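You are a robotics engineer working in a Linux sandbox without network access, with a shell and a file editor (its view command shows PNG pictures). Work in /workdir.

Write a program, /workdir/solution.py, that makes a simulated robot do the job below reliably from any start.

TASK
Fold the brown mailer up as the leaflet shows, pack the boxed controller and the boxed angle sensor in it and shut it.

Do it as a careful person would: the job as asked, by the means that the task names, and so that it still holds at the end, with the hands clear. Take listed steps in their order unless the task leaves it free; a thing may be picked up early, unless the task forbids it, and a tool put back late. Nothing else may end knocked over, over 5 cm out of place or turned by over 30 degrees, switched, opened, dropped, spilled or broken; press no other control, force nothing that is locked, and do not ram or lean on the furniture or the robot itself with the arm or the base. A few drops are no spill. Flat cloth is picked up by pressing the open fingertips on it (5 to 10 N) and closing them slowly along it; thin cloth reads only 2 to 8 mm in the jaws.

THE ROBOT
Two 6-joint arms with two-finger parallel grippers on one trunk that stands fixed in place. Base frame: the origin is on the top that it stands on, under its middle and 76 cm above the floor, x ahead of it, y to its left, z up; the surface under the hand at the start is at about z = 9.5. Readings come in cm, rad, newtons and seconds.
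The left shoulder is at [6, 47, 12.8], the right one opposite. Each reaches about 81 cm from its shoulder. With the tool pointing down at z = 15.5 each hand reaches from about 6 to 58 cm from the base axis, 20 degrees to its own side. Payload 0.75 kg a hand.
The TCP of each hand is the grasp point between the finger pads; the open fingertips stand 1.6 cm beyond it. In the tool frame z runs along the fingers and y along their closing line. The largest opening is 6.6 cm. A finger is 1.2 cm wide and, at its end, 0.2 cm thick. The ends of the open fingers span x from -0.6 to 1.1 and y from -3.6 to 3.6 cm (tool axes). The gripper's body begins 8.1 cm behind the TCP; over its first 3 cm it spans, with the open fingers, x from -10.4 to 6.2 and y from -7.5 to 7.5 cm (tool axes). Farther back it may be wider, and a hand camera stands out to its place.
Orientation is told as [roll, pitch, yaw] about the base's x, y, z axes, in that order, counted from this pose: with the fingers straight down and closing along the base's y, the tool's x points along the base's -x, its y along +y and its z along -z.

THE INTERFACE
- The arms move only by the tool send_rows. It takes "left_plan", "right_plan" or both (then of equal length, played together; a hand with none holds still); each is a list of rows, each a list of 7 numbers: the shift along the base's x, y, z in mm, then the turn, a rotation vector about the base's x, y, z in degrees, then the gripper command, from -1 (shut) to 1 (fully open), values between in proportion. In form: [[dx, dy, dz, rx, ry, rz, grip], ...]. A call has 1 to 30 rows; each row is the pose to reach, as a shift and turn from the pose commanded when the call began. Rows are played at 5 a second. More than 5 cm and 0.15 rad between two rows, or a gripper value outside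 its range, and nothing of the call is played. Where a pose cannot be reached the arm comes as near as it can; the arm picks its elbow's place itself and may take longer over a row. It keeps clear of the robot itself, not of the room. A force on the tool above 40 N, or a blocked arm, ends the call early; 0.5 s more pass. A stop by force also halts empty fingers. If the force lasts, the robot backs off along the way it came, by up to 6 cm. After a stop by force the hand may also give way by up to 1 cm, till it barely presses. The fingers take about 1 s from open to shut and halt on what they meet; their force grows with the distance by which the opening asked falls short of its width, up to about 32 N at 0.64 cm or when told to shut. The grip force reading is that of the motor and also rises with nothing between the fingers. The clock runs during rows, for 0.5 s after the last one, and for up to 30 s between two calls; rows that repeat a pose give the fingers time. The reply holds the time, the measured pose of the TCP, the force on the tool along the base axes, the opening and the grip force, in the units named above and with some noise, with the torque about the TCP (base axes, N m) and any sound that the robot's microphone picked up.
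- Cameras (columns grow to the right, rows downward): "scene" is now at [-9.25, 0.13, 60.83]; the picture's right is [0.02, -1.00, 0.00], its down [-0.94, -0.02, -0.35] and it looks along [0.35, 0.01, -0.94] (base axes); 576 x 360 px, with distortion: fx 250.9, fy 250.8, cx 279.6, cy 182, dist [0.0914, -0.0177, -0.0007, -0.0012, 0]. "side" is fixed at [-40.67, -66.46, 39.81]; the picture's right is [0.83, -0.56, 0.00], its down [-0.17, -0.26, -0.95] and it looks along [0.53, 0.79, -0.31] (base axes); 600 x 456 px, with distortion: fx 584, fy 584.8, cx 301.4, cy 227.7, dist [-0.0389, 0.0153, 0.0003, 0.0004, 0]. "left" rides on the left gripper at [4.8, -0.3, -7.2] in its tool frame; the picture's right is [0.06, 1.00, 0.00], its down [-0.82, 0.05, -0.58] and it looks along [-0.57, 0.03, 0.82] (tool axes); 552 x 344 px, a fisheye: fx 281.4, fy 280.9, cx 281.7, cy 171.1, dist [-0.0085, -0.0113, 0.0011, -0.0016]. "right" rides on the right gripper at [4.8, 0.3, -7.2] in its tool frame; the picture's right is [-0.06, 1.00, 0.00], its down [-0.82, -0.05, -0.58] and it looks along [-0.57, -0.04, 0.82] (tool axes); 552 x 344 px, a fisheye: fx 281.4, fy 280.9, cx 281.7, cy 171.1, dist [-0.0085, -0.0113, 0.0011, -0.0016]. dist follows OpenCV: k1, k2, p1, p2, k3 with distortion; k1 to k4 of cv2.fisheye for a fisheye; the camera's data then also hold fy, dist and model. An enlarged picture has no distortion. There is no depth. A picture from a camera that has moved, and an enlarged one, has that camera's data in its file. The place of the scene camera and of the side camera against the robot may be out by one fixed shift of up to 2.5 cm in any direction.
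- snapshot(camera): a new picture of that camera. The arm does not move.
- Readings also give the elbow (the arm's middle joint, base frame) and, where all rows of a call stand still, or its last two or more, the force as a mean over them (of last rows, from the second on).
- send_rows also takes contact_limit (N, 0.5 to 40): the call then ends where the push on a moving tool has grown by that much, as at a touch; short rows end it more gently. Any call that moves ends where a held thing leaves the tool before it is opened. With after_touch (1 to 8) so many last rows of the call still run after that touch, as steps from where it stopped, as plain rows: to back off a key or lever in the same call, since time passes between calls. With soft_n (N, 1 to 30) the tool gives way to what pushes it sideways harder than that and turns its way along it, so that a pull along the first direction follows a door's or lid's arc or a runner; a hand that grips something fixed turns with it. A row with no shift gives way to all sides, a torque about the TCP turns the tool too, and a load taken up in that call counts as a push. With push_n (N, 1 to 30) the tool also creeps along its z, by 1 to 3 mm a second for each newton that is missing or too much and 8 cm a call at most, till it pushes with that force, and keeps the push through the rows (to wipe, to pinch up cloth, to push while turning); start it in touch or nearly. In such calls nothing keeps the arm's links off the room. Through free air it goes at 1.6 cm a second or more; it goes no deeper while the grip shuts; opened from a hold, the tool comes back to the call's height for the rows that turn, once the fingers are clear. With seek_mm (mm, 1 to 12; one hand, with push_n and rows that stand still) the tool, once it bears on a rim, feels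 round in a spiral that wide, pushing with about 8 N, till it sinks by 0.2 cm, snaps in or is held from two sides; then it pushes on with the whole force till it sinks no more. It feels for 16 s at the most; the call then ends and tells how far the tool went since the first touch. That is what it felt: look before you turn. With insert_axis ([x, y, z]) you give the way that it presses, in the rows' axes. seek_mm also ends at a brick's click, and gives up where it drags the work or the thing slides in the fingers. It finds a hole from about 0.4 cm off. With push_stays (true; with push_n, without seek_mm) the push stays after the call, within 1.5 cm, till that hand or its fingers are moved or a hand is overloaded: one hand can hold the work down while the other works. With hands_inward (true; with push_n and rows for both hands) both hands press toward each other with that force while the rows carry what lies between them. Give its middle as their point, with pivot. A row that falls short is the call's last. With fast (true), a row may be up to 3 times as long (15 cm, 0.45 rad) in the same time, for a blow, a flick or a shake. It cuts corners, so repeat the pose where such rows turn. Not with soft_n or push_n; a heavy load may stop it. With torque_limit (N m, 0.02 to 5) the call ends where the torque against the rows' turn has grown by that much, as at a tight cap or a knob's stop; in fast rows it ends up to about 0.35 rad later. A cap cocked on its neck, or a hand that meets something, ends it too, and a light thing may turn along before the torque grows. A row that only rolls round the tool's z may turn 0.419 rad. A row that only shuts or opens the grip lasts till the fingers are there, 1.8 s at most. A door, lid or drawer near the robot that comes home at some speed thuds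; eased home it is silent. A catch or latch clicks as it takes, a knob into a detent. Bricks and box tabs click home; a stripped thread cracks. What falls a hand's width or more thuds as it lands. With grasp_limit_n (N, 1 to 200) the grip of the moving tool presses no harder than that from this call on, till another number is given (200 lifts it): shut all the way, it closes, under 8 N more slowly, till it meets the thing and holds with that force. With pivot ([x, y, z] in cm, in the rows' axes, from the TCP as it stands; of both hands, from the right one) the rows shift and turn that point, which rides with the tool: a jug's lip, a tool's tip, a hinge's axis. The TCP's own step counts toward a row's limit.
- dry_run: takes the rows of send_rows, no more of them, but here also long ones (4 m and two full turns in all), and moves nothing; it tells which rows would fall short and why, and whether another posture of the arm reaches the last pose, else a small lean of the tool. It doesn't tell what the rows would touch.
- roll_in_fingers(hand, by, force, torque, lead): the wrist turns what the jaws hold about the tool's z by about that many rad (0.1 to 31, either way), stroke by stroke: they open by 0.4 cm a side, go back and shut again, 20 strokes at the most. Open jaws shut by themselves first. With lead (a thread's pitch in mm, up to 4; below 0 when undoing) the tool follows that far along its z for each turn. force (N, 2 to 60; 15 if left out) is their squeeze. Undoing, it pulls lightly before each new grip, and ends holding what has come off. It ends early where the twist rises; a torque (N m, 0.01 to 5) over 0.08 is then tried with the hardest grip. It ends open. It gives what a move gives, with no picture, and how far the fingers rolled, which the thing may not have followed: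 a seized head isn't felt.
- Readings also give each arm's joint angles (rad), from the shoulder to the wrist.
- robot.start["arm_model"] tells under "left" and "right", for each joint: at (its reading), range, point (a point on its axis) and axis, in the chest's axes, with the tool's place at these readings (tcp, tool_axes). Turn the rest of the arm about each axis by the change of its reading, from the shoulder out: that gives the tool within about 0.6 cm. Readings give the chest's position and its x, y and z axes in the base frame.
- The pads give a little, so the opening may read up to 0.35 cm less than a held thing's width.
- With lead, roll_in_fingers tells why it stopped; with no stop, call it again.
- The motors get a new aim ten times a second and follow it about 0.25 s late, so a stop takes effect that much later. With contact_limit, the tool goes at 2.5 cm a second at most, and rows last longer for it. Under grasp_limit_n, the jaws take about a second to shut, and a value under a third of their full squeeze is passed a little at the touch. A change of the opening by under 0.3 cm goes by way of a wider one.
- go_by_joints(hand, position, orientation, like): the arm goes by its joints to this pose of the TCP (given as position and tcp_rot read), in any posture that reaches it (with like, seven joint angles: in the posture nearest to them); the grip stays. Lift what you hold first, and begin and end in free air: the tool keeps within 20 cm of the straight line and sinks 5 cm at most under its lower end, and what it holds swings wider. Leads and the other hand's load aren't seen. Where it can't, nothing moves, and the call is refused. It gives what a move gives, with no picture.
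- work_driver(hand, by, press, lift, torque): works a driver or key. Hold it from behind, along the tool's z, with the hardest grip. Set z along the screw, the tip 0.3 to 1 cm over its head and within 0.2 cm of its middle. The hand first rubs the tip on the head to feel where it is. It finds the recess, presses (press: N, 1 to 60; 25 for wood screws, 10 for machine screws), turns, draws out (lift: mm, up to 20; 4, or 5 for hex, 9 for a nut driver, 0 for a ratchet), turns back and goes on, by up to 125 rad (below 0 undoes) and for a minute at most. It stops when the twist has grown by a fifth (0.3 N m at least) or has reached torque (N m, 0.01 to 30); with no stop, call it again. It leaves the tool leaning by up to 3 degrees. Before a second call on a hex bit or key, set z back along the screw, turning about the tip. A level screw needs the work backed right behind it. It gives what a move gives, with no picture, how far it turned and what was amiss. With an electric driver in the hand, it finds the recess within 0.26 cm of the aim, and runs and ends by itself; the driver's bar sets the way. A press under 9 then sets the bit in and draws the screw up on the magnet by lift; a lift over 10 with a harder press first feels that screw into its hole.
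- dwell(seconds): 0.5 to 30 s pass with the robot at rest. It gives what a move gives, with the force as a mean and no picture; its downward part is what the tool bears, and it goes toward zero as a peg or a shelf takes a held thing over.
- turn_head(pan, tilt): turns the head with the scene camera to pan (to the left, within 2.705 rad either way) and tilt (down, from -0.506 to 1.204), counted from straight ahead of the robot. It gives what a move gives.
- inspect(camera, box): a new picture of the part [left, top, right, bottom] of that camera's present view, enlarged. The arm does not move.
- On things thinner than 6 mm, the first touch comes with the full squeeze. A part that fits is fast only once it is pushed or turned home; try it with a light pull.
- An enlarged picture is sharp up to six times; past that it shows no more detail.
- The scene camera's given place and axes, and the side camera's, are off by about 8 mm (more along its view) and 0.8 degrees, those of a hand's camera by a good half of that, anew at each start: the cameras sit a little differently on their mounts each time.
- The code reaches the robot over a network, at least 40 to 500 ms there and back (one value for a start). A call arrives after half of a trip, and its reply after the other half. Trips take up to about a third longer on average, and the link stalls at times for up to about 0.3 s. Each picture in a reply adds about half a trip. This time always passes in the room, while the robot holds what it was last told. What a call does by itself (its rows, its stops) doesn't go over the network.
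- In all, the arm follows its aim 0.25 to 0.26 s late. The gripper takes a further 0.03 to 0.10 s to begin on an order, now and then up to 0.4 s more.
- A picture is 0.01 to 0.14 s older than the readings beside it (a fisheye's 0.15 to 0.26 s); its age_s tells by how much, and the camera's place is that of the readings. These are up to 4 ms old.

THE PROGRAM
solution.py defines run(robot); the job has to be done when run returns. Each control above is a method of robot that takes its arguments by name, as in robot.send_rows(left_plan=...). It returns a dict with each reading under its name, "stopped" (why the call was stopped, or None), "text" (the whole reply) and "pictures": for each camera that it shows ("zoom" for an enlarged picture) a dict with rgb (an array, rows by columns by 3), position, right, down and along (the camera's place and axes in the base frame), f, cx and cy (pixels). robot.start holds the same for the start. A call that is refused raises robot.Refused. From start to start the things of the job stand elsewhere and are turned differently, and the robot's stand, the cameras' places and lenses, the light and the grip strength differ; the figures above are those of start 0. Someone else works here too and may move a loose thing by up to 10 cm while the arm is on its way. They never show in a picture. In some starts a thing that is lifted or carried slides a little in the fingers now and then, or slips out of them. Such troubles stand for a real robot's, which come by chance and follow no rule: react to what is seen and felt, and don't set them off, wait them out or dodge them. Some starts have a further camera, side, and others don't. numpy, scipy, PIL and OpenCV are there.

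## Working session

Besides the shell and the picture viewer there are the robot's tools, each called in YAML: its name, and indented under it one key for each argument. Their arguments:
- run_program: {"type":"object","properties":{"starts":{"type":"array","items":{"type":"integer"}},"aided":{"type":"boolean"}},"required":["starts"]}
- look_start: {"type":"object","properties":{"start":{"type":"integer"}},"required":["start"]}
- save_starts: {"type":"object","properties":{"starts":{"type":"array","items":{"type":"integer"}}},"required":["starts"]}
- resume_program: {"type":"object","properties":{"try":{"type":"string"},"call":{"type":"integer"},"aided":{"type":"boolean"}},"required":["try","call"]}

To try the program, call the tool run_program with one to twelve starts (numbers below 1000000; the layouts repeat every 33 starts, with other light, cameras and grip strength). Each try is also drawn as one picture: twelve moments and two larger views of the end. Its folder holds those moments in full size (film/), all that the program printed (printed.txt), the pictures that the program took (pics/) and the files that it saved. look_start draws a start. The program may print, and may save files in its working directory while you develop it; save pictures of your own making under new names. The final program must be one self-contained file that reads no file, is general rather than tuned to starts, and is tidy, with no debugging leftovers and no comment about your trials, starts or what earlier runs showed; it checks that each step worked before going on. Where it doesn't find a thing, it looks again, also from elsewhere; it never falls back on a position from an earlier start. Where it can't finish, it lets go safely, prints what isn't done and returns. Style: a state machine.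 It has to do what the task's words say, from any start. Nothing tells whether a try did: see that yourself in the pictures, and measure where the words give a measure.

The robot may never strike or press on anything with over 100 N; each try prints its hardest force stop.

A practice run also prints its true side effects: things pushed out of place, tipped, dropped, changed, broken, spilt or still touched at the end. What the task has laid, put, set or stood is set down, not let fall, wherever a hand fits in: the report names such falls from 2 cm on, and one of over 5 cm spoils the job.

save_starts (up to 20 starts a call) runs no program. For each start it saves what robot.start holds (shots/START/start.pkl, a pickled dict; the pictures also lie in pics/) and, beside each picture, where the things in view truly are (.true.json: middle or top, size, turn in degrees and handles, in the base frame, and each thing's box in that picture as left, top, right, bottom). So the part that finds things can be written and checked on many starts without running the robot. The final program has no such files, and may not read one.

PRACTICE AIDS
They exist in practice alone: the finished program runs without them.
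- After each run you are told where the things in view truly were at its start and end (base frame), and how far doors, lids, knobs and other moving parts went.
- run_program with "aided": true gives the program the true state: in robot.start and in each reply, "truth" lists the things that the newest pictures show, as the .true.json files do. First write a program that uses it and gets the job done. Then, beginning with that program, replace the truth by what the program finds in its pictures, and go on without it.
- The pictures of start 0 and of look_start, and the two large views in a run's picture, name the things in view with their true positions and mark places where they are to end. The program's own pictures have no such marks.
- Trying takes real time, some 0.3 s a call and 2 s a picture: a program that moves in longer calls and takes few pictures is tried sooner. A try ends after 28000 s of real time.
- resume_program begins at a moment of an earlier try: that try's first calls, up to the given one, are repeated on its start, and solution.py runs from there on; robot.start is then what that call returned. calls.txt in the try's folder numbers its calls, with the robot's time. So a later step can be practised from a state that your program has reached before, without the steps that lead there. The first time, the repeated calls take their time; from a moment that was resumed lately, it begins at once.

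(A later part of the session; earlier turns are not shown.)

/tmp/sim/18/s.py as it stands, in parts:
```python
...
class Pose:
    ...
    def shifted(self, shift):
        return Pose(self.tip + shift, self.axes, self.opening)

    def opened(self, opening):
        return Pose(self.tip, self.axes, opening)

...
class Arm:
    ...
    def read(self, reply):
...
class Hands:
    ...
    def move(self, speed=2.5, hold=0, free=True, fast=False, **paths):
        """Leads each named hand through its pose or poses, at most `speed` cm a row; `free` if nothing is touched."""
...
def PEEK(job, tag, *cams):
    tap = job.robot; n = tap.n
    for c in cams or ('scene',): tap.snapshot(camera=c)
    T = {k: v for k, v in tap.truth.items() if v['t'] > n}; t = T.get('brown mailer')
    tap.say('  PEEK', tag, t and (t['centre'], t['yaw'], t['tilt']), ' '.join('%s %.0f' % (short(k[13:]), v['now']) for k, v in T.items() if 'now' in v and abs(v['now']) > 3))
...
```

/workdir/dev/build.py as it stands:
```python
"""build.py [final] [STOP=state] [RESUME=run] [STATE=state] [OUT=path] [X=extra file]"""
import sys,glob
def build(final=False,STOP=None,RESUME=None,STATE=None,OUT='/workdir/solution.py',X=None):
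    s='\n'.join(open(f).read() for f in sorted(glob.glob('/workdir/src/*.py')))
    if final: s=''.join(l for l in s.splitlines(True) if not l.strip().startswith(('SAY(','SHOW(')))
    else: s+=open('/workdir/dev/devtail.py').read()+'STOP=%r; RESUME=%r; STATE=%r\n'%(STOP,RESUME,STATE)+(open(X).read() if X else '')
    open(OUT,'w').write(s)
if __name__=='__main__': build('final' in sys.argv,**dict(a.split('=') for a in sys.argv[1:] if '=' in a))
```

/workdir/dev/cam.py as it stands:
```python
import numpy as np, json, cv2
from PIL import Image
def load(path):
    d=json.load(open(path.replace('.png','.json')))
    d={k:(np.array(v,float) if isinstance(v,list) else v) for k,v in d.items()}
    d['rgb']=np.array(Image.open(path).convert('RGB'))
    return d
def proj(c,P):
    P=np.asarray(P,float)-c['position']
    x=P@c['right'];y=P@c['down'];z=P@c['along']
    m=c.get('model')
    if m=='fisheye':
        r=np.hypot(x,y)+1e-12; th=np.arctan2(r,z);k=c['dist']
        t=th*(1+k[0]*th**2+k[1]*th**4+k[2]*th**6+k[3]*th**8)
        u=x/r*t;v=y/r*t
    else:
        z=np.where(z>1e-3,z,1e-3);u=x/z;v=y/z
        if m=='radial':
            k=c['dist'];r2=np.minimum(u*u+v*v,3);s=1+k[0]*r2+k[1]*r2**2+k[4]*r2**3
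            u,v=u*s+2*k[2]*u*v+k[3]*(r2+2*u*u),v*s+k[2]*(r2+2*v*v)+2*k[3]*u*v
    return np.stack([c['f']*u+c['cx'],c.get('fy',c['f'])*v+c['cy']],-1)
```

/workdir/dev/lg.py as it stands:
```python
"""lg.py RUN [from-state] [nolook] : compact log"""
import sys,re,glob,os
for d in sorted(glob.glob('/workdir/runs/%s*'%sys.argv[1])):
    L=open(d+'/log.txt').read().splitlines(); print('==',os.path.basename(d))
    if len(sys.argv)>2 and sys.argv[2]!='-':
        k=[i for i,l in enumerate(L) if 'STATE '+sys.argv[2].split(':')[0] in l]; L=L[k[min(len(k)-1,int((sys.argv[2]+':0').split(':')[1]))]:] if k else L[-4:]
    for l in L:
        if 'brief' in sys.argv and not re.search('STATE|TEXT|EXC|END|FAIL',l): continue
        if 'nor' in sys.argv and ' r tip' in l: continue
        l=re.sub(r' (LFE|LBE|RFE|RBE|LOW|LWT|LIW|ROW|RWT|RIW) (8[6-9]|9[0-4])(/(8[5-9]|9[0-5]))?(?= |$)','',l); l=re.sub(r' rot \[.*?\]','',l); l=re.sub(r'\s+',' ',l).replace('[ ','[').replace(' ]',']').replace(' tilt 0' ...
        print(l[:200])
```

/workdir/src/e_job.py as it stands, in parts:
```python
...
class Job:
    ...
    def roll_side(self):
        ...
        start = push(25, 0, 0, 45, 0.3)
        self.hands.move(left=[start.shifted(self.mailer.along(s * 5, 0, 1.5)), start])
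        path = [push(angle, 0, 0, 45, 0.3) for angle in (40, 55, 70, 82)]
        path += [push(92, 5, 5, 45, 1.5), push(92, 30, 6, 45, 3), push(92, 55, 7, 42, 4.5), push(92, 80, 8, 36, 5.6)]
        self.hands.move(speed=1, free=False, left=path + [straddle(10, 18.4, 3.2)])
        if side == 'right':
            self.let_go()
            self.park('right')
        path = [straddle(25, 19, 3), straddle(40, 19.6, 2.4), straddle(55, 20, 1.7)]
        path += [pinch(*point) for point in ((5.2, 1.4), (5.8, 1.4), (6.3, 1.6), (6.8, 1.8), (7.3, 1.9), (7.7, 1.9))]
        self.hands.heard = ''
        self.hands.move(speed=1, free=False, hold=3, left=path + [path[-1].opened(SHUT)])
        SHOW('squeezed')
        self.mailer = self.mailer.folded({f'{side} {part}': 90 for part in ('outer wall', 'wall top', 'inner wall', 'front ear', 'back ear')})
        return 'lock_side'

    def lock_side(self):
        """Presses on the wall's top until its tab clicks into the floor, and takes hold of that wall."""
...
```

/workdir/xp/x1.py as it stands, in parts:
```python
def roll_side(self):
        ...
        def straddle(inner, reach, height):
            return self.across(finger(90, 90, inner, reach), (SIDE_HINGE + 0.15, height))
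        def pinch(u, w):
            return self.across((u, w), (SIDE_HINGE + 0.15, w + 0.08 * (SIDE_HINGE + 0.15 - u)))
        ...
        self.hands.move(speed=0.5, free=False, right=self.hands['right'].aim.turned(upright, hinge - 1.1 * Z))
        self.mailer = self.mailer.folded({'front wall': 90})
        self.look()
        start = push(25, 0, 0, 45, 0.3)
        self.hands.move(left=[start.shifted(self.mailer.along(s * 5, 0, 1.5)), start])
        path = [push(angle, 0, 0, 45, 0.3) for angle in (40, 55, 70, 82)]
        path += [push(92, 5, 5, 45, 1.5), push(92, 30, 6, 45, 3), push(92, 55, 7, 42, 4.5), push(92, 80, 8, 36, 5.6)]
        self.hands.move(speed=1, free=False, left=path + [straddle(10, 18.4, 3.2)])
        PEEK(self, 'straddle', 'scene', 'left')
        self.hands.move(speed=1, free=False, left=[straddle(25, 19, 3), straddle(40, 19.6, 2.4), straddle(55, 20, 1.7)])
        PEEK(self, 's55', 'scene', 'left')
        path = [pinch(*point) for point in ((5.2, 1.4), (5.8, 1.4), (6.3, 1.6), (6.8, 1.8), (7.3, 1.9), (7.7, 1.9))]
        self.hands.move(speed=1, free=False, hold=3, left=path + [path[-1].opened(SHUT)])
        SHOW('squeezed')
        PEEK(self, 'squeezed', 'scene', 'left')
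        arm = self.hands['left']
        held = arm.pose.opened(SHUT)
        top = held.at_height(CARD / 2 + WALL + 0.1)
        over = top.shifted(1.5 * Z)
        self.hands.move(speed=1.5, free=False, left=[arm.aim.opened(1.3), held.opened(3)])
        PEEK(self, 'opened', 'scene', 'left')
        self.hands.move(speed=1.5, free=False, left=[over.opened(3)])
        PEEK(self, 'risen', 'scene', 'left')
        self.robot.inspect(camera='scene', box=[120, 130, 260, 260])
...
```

View /tmp/m.png

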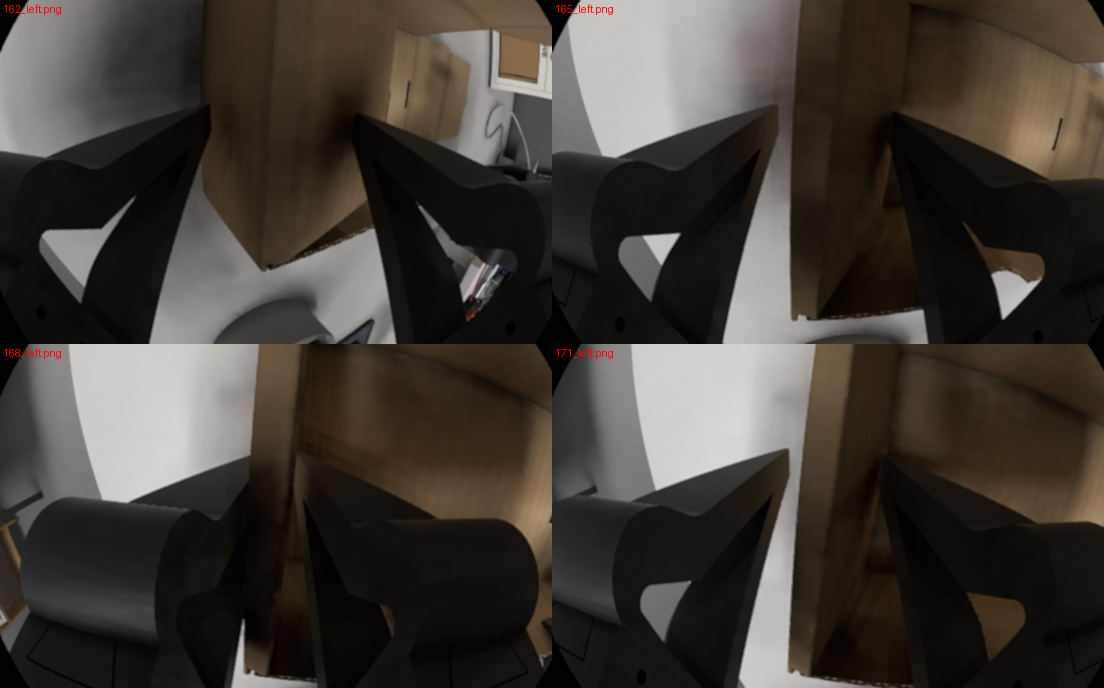

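```bash
cd /workdir && for s in 6 18 11; do echo == $s; python3 dev/lg.py 046_start$s fold_back nor | sed -n 1,26p | cut -c1-200; done; sed -n 14,60p dev/sim.py | cut -c1-330
```

```text
== 6
== 046_start6
123 #58 STATE fold_back
132 #63 look 358 0.90 at [10.56 22.09 0.1] yaw 89.7 err [0.06 0.29 -0.] -0.3 FW 65/65
148 #69 look 240 0.95 at [10.78 22.32 0.1] yaw 88.8 err [-0.02 0.32 0.] -0.2 FW 65/65 BW 138/136 L 8/9
154 #71 crease l tip [10.52 19.08 3.3] err [-0.42 -0.23 1.42] F [-0.5 3. 8.2] w 0.08
154 #72 crease l tip [10.58 19.03 3.19] err [-0.45 -0.28 1.58] F [-1.8 4.5 10.7] w 0.03
155 #73 crease l tip [10.69 19. 3.06] err [-0.4 -0.31 1.72] F [-2.1 6.6 12.1] w 0.07
156 #74 crease l tip [10.75 18.97 2.93] err [-0.41 -0.33 1.87] F [-1.8 7. 15.8] w 0.07
157 #75 crease l tip [10.85 18.92 2.78] err [-0.34 -0.39 2.] F [-2.4 6.3 16.6] w 0.13
158 #76 crease l tip [10.96 18.87 2.5] err [-0.26 -0.44 1.99] F [-0.9 8.6 19.4] w 0.18
159 #77 crease l tip [11.11 18.88 2.16] err [-0.13 -0.42 1.94] F [-0.4 5.4 16.] w 0.16
172 #84 look 278 0.97 at [11.51 22.11 0.1] yaw 86.4 err [0.01 0.31 -0.] 0.4 FW 49 BW 93/93 LBE -32/-31 RBE -31/-31
172 #84 STATE turn_to_left_side
178 #87 look 279 0.97 at [11.5 22.11 0.1] yaw 86.4 err [0. 0.31 -0.] 0.4 FW 49/50 BW 93 LBE -32 RBE -31
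183 #89 hold l tip [18.05 24.95 2.91] err [-0.63 0.28 0.38] F [0. 0.8 0.9] w 0.16
196 #93 STATE hold_for_side
203 #98 look 370 0.90 at [9.14 16.82 0.1] yaw -14.1 err [0.14 0.52 0.] -0.1 FW 64/65 BW 87/85 LBE -31 RBE -31/-31
211 #103 look 317 0.96 at [9.05 17.55 0.1] yaw -13.1 err [0.05 0.35 0.] -0.1 FW 82/83 BW 86/85 LBE -31 RBE -31/-30
211 #103 STATE fold_ears
223 #107 ear l tip [3.46 15.92 1.76] err [0.29 0.5 0.24] F [1.2 3.1 1.2] w 0.0
226 #110 look 359 0.97 at [9.34 17.95 0.1] yaw -15.0 err [0.04 0.35 0.] -0.0 FW 81/80 BW 85/85 LFE 82/80 LBE -32/-31 RBE -31/-30
228 #111 TEXT ["left hand out of reach, approached as far as the arm can: row 6 (row 6: the arm would meet the robot's body; short by 0.4 cm and 0.0 rad)"]
235 #112 ear l tip [5.19 22.63 1.67] err [0.06 0.11 0.24] F [-3.9 -2.9 -1.9] w 0.0
237 #115 look 365 0.93 at [10.26 17.7 0.1] yaw -14.7 err [0.06 0.3 0.] -0.7 FW 81/80 BW 82/82 LFE 82/80 LBE 82/75 RBE -31/-30
237 #115 STATE raise_side
254 #122 up l tip [5.13 18.87 13.06] err [-0.23 0.1 -0.34] F [-3.4 -2.9 -0.5] w 6.62
== 18
== 046_start18
127 #58 STATE fold_back
136 #63 look 363 0.93 at [9.85 22.54 0.1] yaw 89.4 err [-0.85 -0.06 -0.] 1.4 FW 66/66
152 #69 look 223 0.95 at [10.27 22.72 0.1] yaw 88.1 err [-0.83 -0.08 0.] 1.1 FW 66/66 BW 137/136 L 7/9
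159 #71 crease l tip [9.9 19.33 3.18] err [-0.49 -0.38 1.3] F [-2.3 2.3 5.6] w 0.0
160 #72 crease l tip [10.03 19.18 3.16] err [-0.45 -0.53 1.55] F [-3.2 1.2 7.4] w 0.01
161 #73 crease l tip [10.11 19.11 3.04] err [-0.44 -0.6 1.7] F [-2.6 3.4 10.8] w 0.01
162 #74 crease l tip [10.16 19.03 2.88] err [-0.44 -0.68 1.81] F [-1.8 4.7 12.8] w 0.02
163 #75 crease l tip [10.22 19.04 2.74] err [-0.43 -0.67 1.96] F [-3.3 5. 15.9] w 0.02
164 #76 crease l tip [10.33 18.99 2.58] err [-0.35 -0.71 2.07] F [-2.1 6.2 19.7] w 0.02
164 #77 crease l tip [10.44 18.97 2.32] err [-0.25 -0.73 2.09] F [-2.1 6.8 19.2] w 0.02
178 #84 look 281 0.96 at [11.2 22.41 0.1] yaw 85.6 err [-0.9 -0.09 -0.] 0.6 FW 55 BW 91/91 LBE -25/-24 RBE -24/-24
178 #84 STATE turn_to_left_side
184 #87 look 280 0.95 at [11.21 22.41 0.1] yaw 85.6 err [-0.89 -0.09 -0.] 0.6 FW 55/56 BW 91/91 LBE -24 RBE -24
189 #89 hold l tip [17.42 25.15 3.12] err [-0.72 0.27 0.36] F [-0.2 0.5 0.9] w 0.14
200 #92 STATE hold_for_side
207 #97 look 377 0.93 at [8.75 16.99 0.1] yaw -14.7 err [-0.65 -0.01 0.] 1.3 FW 65/66 BW 88/87 LBE -24 RBE -25/-24
215 #102 look 317 0.95 at [8.88 17.58 0.1] yaw -15.4 err [-0.72 -0.12 0.] 0.6 FW 82/81 BW 86/85 LBE -25 RBE -26/-24
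215 #102 STATE fold_ears
228 #106 ear l tip [2.95 16.06 1.82] err [0.03 0.36 0.31] F [1.2 3.5 1.6] w 0.0
230 #109 look 348 0.95 at [9.11 17.84 0.1] yaw -16.7 err [-0.69 -0.06 -0.] 0.3 FW 80/80 BW 85/85 LFE 82/77 LBE -25/-24 RBE -26/-24
240 #111 ear l tip [5.18 22.71 1.48] err [0.14 0.17 0.05] F [-3.1 -2.9 -0.7] w 0.0
242 #114 look 352 0.92 at [9.07 17.77 0.1] yaw -15.7 err [-0.73 -0.13 0.] 1.3 FW 79/80 BW 76/76 LFE 82/77 LBE 83/82 RBE -26/-24
242 #114 STATE raise_side
260 #121 up l tip [3.92 18.71 13.24] err [-0.27 -0.23 -0.16] F [-3.7 -3. -0.6] w 6.59
263 #124 look 425 0.85 at [9.21 18.39 0.09] yaw -16.6 err [-0.79 -0.11 -0.01] 0.4 FW 79/78 BW 76/77 LFE 82 LBE 84 LOW 42/41 RBE -24/-18
== 11
== 046_start11
119 #50 STATE fold_back
129 #55 look 358 0.92 at [9.61 22.61 0.1] yaw 90.1 err [-0.69 0.11 0.] 0.1 FW 67/68
146 #61 look 222 0.95 at [10.13 22.83 0.1] yaw 88.6 err [-0.67 0.13 0.] 0.6 FW 67/68 BW 138/136 L 7/9
153 #63 crease l tip [9.97 19.49 3.24] err [-0.3 -0.34 1.35] F [-2.3 1.4 6.7] w 0.01
154 #64 crease l tip [10.06 19.45 3.11] err [-0.29 -0.37 1.49] F [-1.8 3.9 10.7] w 0.02
155 #65 crease l tip [10.15 19.45 2.93] err [-0.28 -0.37 1.59] F [-1.4 4.9 13.5] w 0.02
156 #66 crease l tip [10.2 19.4 2.8] err [-0.28 -0.42 1.74] F [-2.2 5.9 14.6] w 0.09
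157 #67 crease l tip [10.32 19.4 2.61] err [-0.21 -0.42 1.83] F [-1.5 5.5 18.] w 0.14
158 #68 crease l tip [10.45 19.41 2.31] err [-0.11 -0.41 1.8] F [-0.2 4.8 15.8] w 0.09
172 #75 look 280 0.96 at [10.5 22.68 0.1] yaw 87.2 err [-0.7 0.18 0.] 0.2 FW 53 BW 95/92 LBE -27/-26 RBE -27/-26
172 #75 STATE turn_to_left_side
179 #78 look 283 0.97 at [10.49 22.67 0.1] yaw 87.2 err [-0.71 0.17 0.] 0.2 FW 53/54 BW 95 LBE -27 RBE -26
186 #80 hold l tip [16.77 25.67 3.01] err [-0.65 0.34 0.3] F [0.4 -0.5 1.9] w 0.13
200 #84 STATE hold_for_side
207 #89 look 221 0.61 at [8.89 17.27 0.1] yaw -14.4 err [-0.61 0.27 -0.] -0.4 FW 66/68 BW 95 LBE -26 RBE -27
216 #94 look 332 0.95 at [8.76 17.59 0.1] yaw -13.5 err [-0.64 0.19 0.] 0.5 FW 82/82 BW 85/83 LBE -26 RBE -28/-26
216 #94 STATE fold_ears
229 #98 ear l tip [3.01 15.88 1.79] err [0.15 0.37 0.27] F [1.8 2.9 1.7] w 0.0
232 #101 look 353 0.89 at [9.16 17.92 0.1] yaw -15.4 err [-0.64 0.22 -0.] -0.4 FW 76/80 BW 84/83 LFE 82/77 LBE -27/-26 RBE -28/-26
242 #103 ear l tip [4.99 22.7 1.66] err [0. 0.15 0.21] F [-2.3 -2.4 -1.] w 0.0
245 #106 look 394 0.88 at [9.09 17.83 0.11] yaw -14.3 err [-0.61 0.13 0.01] -0.3 FW 76/80 BW 78/77 LFE 82/77 LBE 84/84 RBE -28/-26
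245 #106 STATE raise_side
265 #113 up l tip [3.95 18.8 13.38] err [-0.24 -0.08 -0.03] F [-3.1 -2.1 0.1] w 6.61
267 #116 look 439 0.81 at [9.07 18.13 0.1] yaw -14.4 err [-0.63 0.13 -0.] -0.4 FW 75/75 BW 78/78 LFE 82 LBE 84 LOW 42/41 RBE -25/-19
267 #116 STATE roll_side
    return np.array([(c+x*w,s*y,z+.02) for z,c,w,ys in ((0,.42,.5,(0,.17)),(-2.62,.45,1.0,(0,1.3)),(-3.7,.4,1.5,(.3,1.9)),(-5.8,.3,2.4,(.48,2.5)),(-8.7,0,2.0,(.7,2.65))) for y in ys for x in(-1,1)])
HAND={'rail':np.r_[box((-2.1,2.1),(-7.5,7.5),(-8.7,-11.5)),box((-3.3,3.3),(-2,2),(-11,-11.5))],'eye':box((2,6.2),(-.8,.8),(-8.7,-10.7)),
      'motor':box((-3.6,1.6),(-1.5,1.5),(-11.5,-15)),'d405':np.array([(x,y,z) for x,z in((-3.6,-12),(-3.6,-15),(-6.7,-15.3),(-10.9,-13.2),(-10,-10.6)) for y in(-2.3,2.3)])}
def ab(k): return ''.join(w[0] for w in k.split()).upper()+'i'*('wing' in k) if k in [p[0] for p in PANELS] else k.replace('left ','l').replace('right ','r').replace('finger','f').replace('boxed ','')
class Sim:
    class Refused(Exception): pass
    def __init__(s,n,pose=None,angles=None,seed=0,err=1):
        st=s.start=pickle.load(open('/workdir/shots/%d/start.pkl'%n,'rb')); T={}
        for f in glob.glob('/workdir/shots/%d/pics/*.true.json'%n):
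            t=json.load(open(f)); T.update({x['name']:x for x in (t if isinstance(t,list) else t['things'])})
        s.L={}; s.meshes={}; s.n=n; s.frames=[]; s.hits={}
        def mesh(name,P,attr):
            s.meshes[name]=np.asarray(P,float)/100; return '<geom name="%s" type="mesh" mesh="%s" %s/>'%(name,name,attr)
        card='contype="1" conaffinity="3" density="225" friction="0.45" rgba=".75 .58 .38 1"'
        def slab(name,poly,o):
            return mesh(name,[(u-o[0],v-o[1],z) for u,v in poly for z in(-.1,.1)],card)
        def kids(par,o):
            x=''
            for nm,p,piv,ax,poly in PANELS:
                if p!=par: continue
                P=np.array(poly); L=np.ptp(P[np.abs((P-piv)@[ax[1],ax[0]])<1e-6]@ax)/100
                x+='<body name="%s" pos="%s"><joint name="%s" axis="%s" stiffness="%g" damping="%g" frictionloss="%g" armature="2e-5" range="-1.6 %g"/>%s%s</body>'%(nm,S(np.r_[np.subtract(piv,o),0]/100),nm,S([*ax,0]),MY*L/.14,0.04*L,0.1*MY*L,1.9 if 'top' in nm else 3.05,slab(nm,poly,piv),kids(nm,piv)); s.L[nm]=L
            return x
        m=T['brown mailer']; c,yaw=(m['centre'],m['yaw']) if pose is None else (pose[:2],pose[2])
        w='<body name="floor" pos="%s" euler="0 0 %g"><freejoint/>%s%s</body>'%(S([c[0]/100,c[1]/100,.001]),np.radians(yaw),slab('floor',FLOOR,(0,0)),kids(None,(0,0)))
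        for nm,col in (('boxed controller','.1 .1 .6'),('boxed angle sensor','.9 .8 .1')):
            t=T[nm]; h=np.array(t['size'])/2
            w+='<body name="%s" pos="%s" euler="0 0 %g"><freejoint/>%s</body>'%(nm,S(np.array([*t['centre'][:2],h[2]])/100),np.radians(t['yaw']),mesh(nm,box(*[(-a,a) for a in h]),'contype="1" conaffinity="3" density="600" friction="0.5" rgba="%s 1"'%col))
        cyl=lambda a,b,r:np.array([np.array(p)+r*A(np.cos(t),np.sin(t),0) for p in(a,b) for t in np.arange(10)*np.pi/5])
        lg=LAY.get(n,(27,-2)); lf=EDGES[n]+45
        fx='contype="4" conaffinity="0" rgba=".3 .3 .4 1" margin="0" gap="0.01"'
        w+=mesh('postfoot',cyl((0,0,.4),(0,0,5),4.5),fx)+mesh('postclamp',cyl((0,0,5),(0,0,11),3.8),fx)+mesh('post',cyl((0,0,10),(-11,0,58),2.2),fx)
        w+=mesh('lbase',cyl((6,47,.4),(6,47,2),10),fx)+mesh('lbase2',cyl((6,47,2),(6,47,15),6.5),fx)+mesh('shelf',box((lg[0]-2,55),(-45,lg[1]+1),(8,9.5)),fx)+mesh('shelfleg',cyl((*lg,0),(*lg,8),1.2),fx)
        w+=mesh('leaflet',[(x,y,z) for x,z in((lf,0),(lf+12,26.5),(lf+19,0)) for y in(12,52)],fx)
        act=''
        for h in SH:
            sg=SG[h]; ar='contype="2" conaffinity="7" rgba=".25 .25 .25 1" mass="0.05"'
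            rod=lambda a,b,r:np.array([np.array(p)+r*np.array(d) for p in(a,b) for d in np.r_[np.eye(3),-np.eye(3),box((-1,1),(-1,1),(-1,1))*.577]])
            J=lambda i,ax:'<joint name="%s%d" axis="%s" armature="%g" damping="%g"/>'%(h,i,S(ax),[.3,.5,.4,.05,.05,.02][i],[14,70,60,3,10,3][i])
            hand=''.join(mesh(h+' '+k,P,ar+' margin="0" gap="0.006"') for k,P in HAND.items())
            for f in(1,-1): hand+='<body gravcomp="1"><joint name="%sf%d" type="slide" axis="0 %d 0" range="0 0.033" armature="0.3" damping="40"/>%s</body>'%(h,f,f,mesh(h+' finger%d'%f,finger(f),ar+' friction="0.9" priority="1" condim="4"'))
            w+=('<body gravcomp="1" pos="%s">%s<inertial pos="0 0 0" mass=".1" diaginertia="1e-3 1e-3 1e-3"/><body gravcomp="1">%s%s<body gravcomp="1" pos=".06 0 .3" euler="0 -1.570796 0">%s%s<body gravcomp="1" pos=".3 0 0">%s%s<body gravcomp="1">%s%s<body gravcomp="1" name="%s" pos=".216 0 0" euler="0 1.570796 0">%s%s</body></b
               %(S(SH[h]/100),J(0,[0,0,sg]),J(1,[0,1,0]),mesh(h+' upper',rod((0,0,12),(3,0,30),2.5),ar),J(2,[0,1,0]),mesh(h+' fore',rod((0,0,0),(20,0,0),2.5),ar),J(3,[sg,0,0]),mesh(h+' roll',rod((-9,0,0),(0,0,0),3),ar),J(4,[0,1,0]),mesh(h+' wrist',rod((0,0,0),(5,0,0),3.0),ar),h,J(5,[0,0,sg]),hand))
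            act+=''.join('<position joint="%s%d" kp="%g"/>'%(h,i,k) for i,k in enumerate((140,700,600,30,100,30)))+''.join('<position joint="%sf%d" kp="5000" forcerange="-32 32"/>'%(h,f) for f in(1,-1))
        xml='<mujoco><compiler angle="radian" autolimits="true"/><option timestep="0.0025" integrator="implicitfast" cone="elliptic" impratio="10" noslip_iterations="0" tolerance="1e-6"><flag multiccd="enable"/></option><default><geom solref="0.005 1" solimp="0.98 0.995 0.001"/></default><asset>%s</asset><worldbody><geom name="t
        m=s.m=mujoco.MjModel.from_xml_string(xml.replace('EDGE',str(.5+EDGES.get(n,-11)/100))); d=s.d=mujoco.MjData(m)
        s.names=[p[0] for p in PANELS]; s.hq=np.array([m.joint(k).qposadr[0] for k in s.names]); s.hj=np.array([m.joint(k).id for k in s.names]); s.My=np.array([MY*s.L[k] for k in s.names])
```

```bash
cd /workdir && python3 - <<'EOF'
s=open('xp/x1.py').read()
a=s.index("        PEEK(self, 'straddle'"); b=s.index("        arm = self.hands['left']")
s=s[:a]+"""        path = [straddle(25, 19, 3), straddle(40, 19.6, 2.4), straddle(55, 20, 1.7)]
        path += [pinch(*point) for point in ((5.2, 1.4), (5.8, 1.5), (6.3, 1.9), (6.8, 2.4), (7.3, 2.8))]
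        end = pinch(7.7, 2.8).opened(0.55)
        self.hands.move(speed=1, free=False, hold=2, left=path + [end])
        SHOW('squeezed', 'left'); PEEK(self, 'squeezed', 'scene', 'left')
        for d in (0.7, 1.4, 2.0):
            self.hands.move(speed=0.5, free=False, hold=1, left=end.shifted(-d * Z))
            SHOW('drag', 'left'); PEEK(self, 'drag', 'scene', 'left')
"""+s[b:]
open('xp/x2.py','w').write(s)
EOF
python3 dev/build.py RESUME=046_start18 X=xp/x2.py
```

```text
(no output)
```

resume_program:
  try: "046_start18"
  call: 124
  aided: true

```text
start 18: the program ran to its end; ended at 294 s after 33 calls; force stops 0; side effects: mailer front is still touched; mailer left inner is still touched; picture: runs/048_start18/film.png
truly, at the start (base frame, cm): brown mailer middle [10.4, 21.0, 0.1], turned -68.0 degrees; boxed controller middle [8.6, -22.5, 1.4], turned -96.0 degrees; brown mailer inside top [10.8, 21.2, 0.3], turned -68.0 degrees; boxed angle sensor middle [-0.1, -21.6, 1.4], turned -96.0 degrees; red battery lead middle [34.3, -5.0, 12.0]; red crocodile clip middle [40.9, -7.8, 20.3], turned -85.0 degrees; lead battery middle [44.3, -8.1, 14.9], turned -85.0 degrees; brown mailer right inner wall middle [17.2, 4.3, 0.1], turned to -0.0 degrees (shut 90.0, open 0.0); red motor switch middle [28.8, -21.0, 11.8], turned to 12.0 degrees (shut -12.0, open 12.0); brown mailer right wall top middle [15.9, 7.3, 0.1], turned to -0.0 degrees (shut 90.0, open 0.0); black switch box middle [28.8, -21.0, 10.5], turned -90.0 degrees; brown mailer right back ear middle [21.4, 14.7, 0.1], turned to 0.0 degrees (shut 90.0, open 0.0); brown mailer right lid wing middle [28.7, 18.1, 0.1], turned to 0.0 degrees (shut 90.0, open 0.0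); grey usb cable middle [49.0, -1.1, 4.1]; brown mailer right outer wall middle [14.6, 10.5, 0.1], turned to -0.0 degrees (shut 90.0, open 0.0); black battery lead middle [40.1, -22.7, 13.5]
truly, at the end (base frame, cm): brown mailer middle [9.9, 18.9, 0.1], turned -16.0 degrees; boxed controller middle [8.6, -22.5, 1.4], turned -96.0 degrees; brown mailer inside top [10.0, 19.3, 0.3], turned -16.0 degrees; boxed angle sensor middle [-0.1, -21.6, 1.4], turned -96.0 degrees; brown mailer left inner wall middle [0.7, 21.6, 6.7], turned to 69.0 degrees (shut 90.0, open 0.0); brown mailer right front ear middle [18.1, 11.3, 3.1], turned to 0.0 degrees (shut 90.0, open 0.0); brown mailer left wall top middle [-2.0, 22.4, 5.1], turned to 37.5 degrees (shut 90.0, open 0.0); brown mailer left front ear middle [1.3, 18.4, 3.1], turned to 84.8 degrees (shut 90.0, open 0.0); brown mailer front wall middle [8.5, 14.1, 3.2], turned to 88.3 degrees (shut 90.0, open 0.0); brown mailer left back ear middle [2.8, 24.5, 3.4], turned to 77.2 degrees (shut 90.0, open 0.0); brown mailer left outer wall middle [0.0, 21.8, 2.5], turned to 49.0 degrees (shut 90.0, open 0.0); brown mailer left lid wing middle [2.7, 28.2, 10.9], turned to 0.5 degrees (shut 90.0, open 0.0); brown mailer right outer wall middle [20.8, 15.7, 0.2], turned to 0.5 degrees (shut 90.0, open 0.0); brown mailer lid middle [11.8, 25.5, 10.9], turned to -0.2 degrees (shut 90.0, open 0.0); brown mailer right wall top middle [24.0, 14.7, 0.2], turned to -0.0 degrees (shut 90.0, open 0.0); brown mailer back wall middle [11.4, 24.1, 3.2], turned to 79.3 degrees (shut 90.0, open 0.0)
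truly, parts that move: brown mailer right inner wall turns from 90 (shut) to 0 (open) degrees: -0 at the start, -0 to -0 on the way, 0 at the end; red motor switch turns from -12 (shut) to 12 (open) degrees: 12 at the start, 12 to 12 on the way, 12 at the end; brown mailer right wall top turns from 90 (shut) to 0 (open) degrees: -0 at the start, -0 to -0 on the way, -0 at the end; brown mailer right back ear turns from 90 (shut) to 0 (open) degrees: 0 at the start, -18.2 to 0 on the way, -18.2 at the end; brown mailer right lid wing turns from 90 (shut) to 0 (open) degrees: 0 at the start, 0 to 0.1 on the way, 0.1 at the end; brown mailer right outer wall turns from 90 (shut) to 0 (open) degrees: -0 at the start, -0 to 0.5 on the way, 0.5 at the end; brown mailer right front ear turns from 90 (shut) to 0 (open) degrees: 0 at the start, 0 to 0 on the way, 0 at the end; brown mailer front wall turns from 90 (shut) to 0 (open) degrees: 78.1 at the start, 78.1 to 88.3 on the way, 88.3 at the end
```

```bash
cd /workdir && cat runs/048_start18/log.txt | cut -c1-220
```

```text
260 #0 TEXT ['2.37 times; it has an f, cx and cy of its own']
260 #124 resumed 262.7 roll_side
260 #124 STATE roll_side
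262 #126   look 264 0.89 at [ 9.25 18.79  0.1 ] yaw -15.7 err [-0.75 -0.11  0.  ] 1.3 tilt 0 FW 90/88 BW 77/78 LFE 82 LBE 83 LOW 34/30 RBE -24/-18
274 #129   squeezed l tip [ 1.6  20.9   2.88] err [ 0.14  0.12 -0.05] rot [2.14 0.88 1.75] F [ 2.5 -2.6 -0.3] w 0.75
274 #131   PEEK squeezed ([9.9, 18.9, 0.2], -17.0, 0) FW 88 LIW 112 LWT 68 RBE -18 BW 78 LOW 90 LFE 90 LBE 90
276 #132   drag l tip [ 1.54 20.89  2.77] err [0.07 0.11 0.53] rot [1.73 0.87 1.63] F [ 1.6 -3.7 18.2] w 0.75
276 #134   PEEK drag ([9.9, 18.9, 0.1], -17.0, 0) FW 88 LIW 112 LWT 68 RBE -18 BW 78 LOW 90 LFE 90 LBE 90
278 #135   drag l tip [ 1.51 20.83  2.53] err [0.04 0.06 0.99] rot [1.06 1.06 1.53] F [ 2.5  2.4 26.1] w 0.75
278 #137   PEEK drag ([9.9, 18.9, 0.1], -17.0, 0) FW 88 LIW 112 LWT 69 RBE -18 BW 78 LOW 90 LFE 90 LBE 90
280 #138   drag l tip [ 1.48 20.77  2.22] err [ 0.01 -0.    1.28] rot [0.45 0.98 1.46] F [ 2.9  2.8 25.9] w 0.75
280 #140   PEEK drag ([9.9, 18.9, 0.1], -17.0, 0) FW 88 LIW 110 LWT 70 RBE -18 BW 79 LOW 90 LFE 90 LBE 90
283 #143   PEEK opened ([9.9, 18.9, 0.1], -17.0, 0) FW 88 LIW 106 LWT 62 RBE -18 BW 79 LOW 89 LFE 89 LBE 89
286 #146   PEEK risen ([9.9, 18.9, 0.1], -16.0, 0) FW 88 LIW 68 LWT 39 BW 79 LOW 56 LFE 86 LBE 80
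290 #149   pressed l tip [ 1.49 20.85  6.79] err [0.01 0.08 0.69] rot [1.21 1.05 2.09] F [ 0.4  1.8 27.6] w 0.0
290 #151   PEEK pressed ([9.9, 18.9, 0.1], -16.0, 0) FW 88 LIW 78 LWT 39 BW 79 LOW 49 LFE 85 LBE 77
292 #152   pressed l tip [ 1.47 20.83  6.76] err [-0.01  0.06  0.91] rot [0.92 1.06 2.03] F [ 1.8  3.1 35.5] w 0.0
292 #154   PEEK pressed ([9.9, 18.9, 0.1], -16.0, 0) FW 88 LIW 79 LWT 38 BW 79 LOW 49 LFE 85 LBE 78
294 #157   PEEK off ([9.9, 18.9, 0.1], -16.0, 0) FW 88 LIW 69 LWT 38 BW 79 LOW 49 LFE 85 LBE 77
294 #157 END done cpu 68
```

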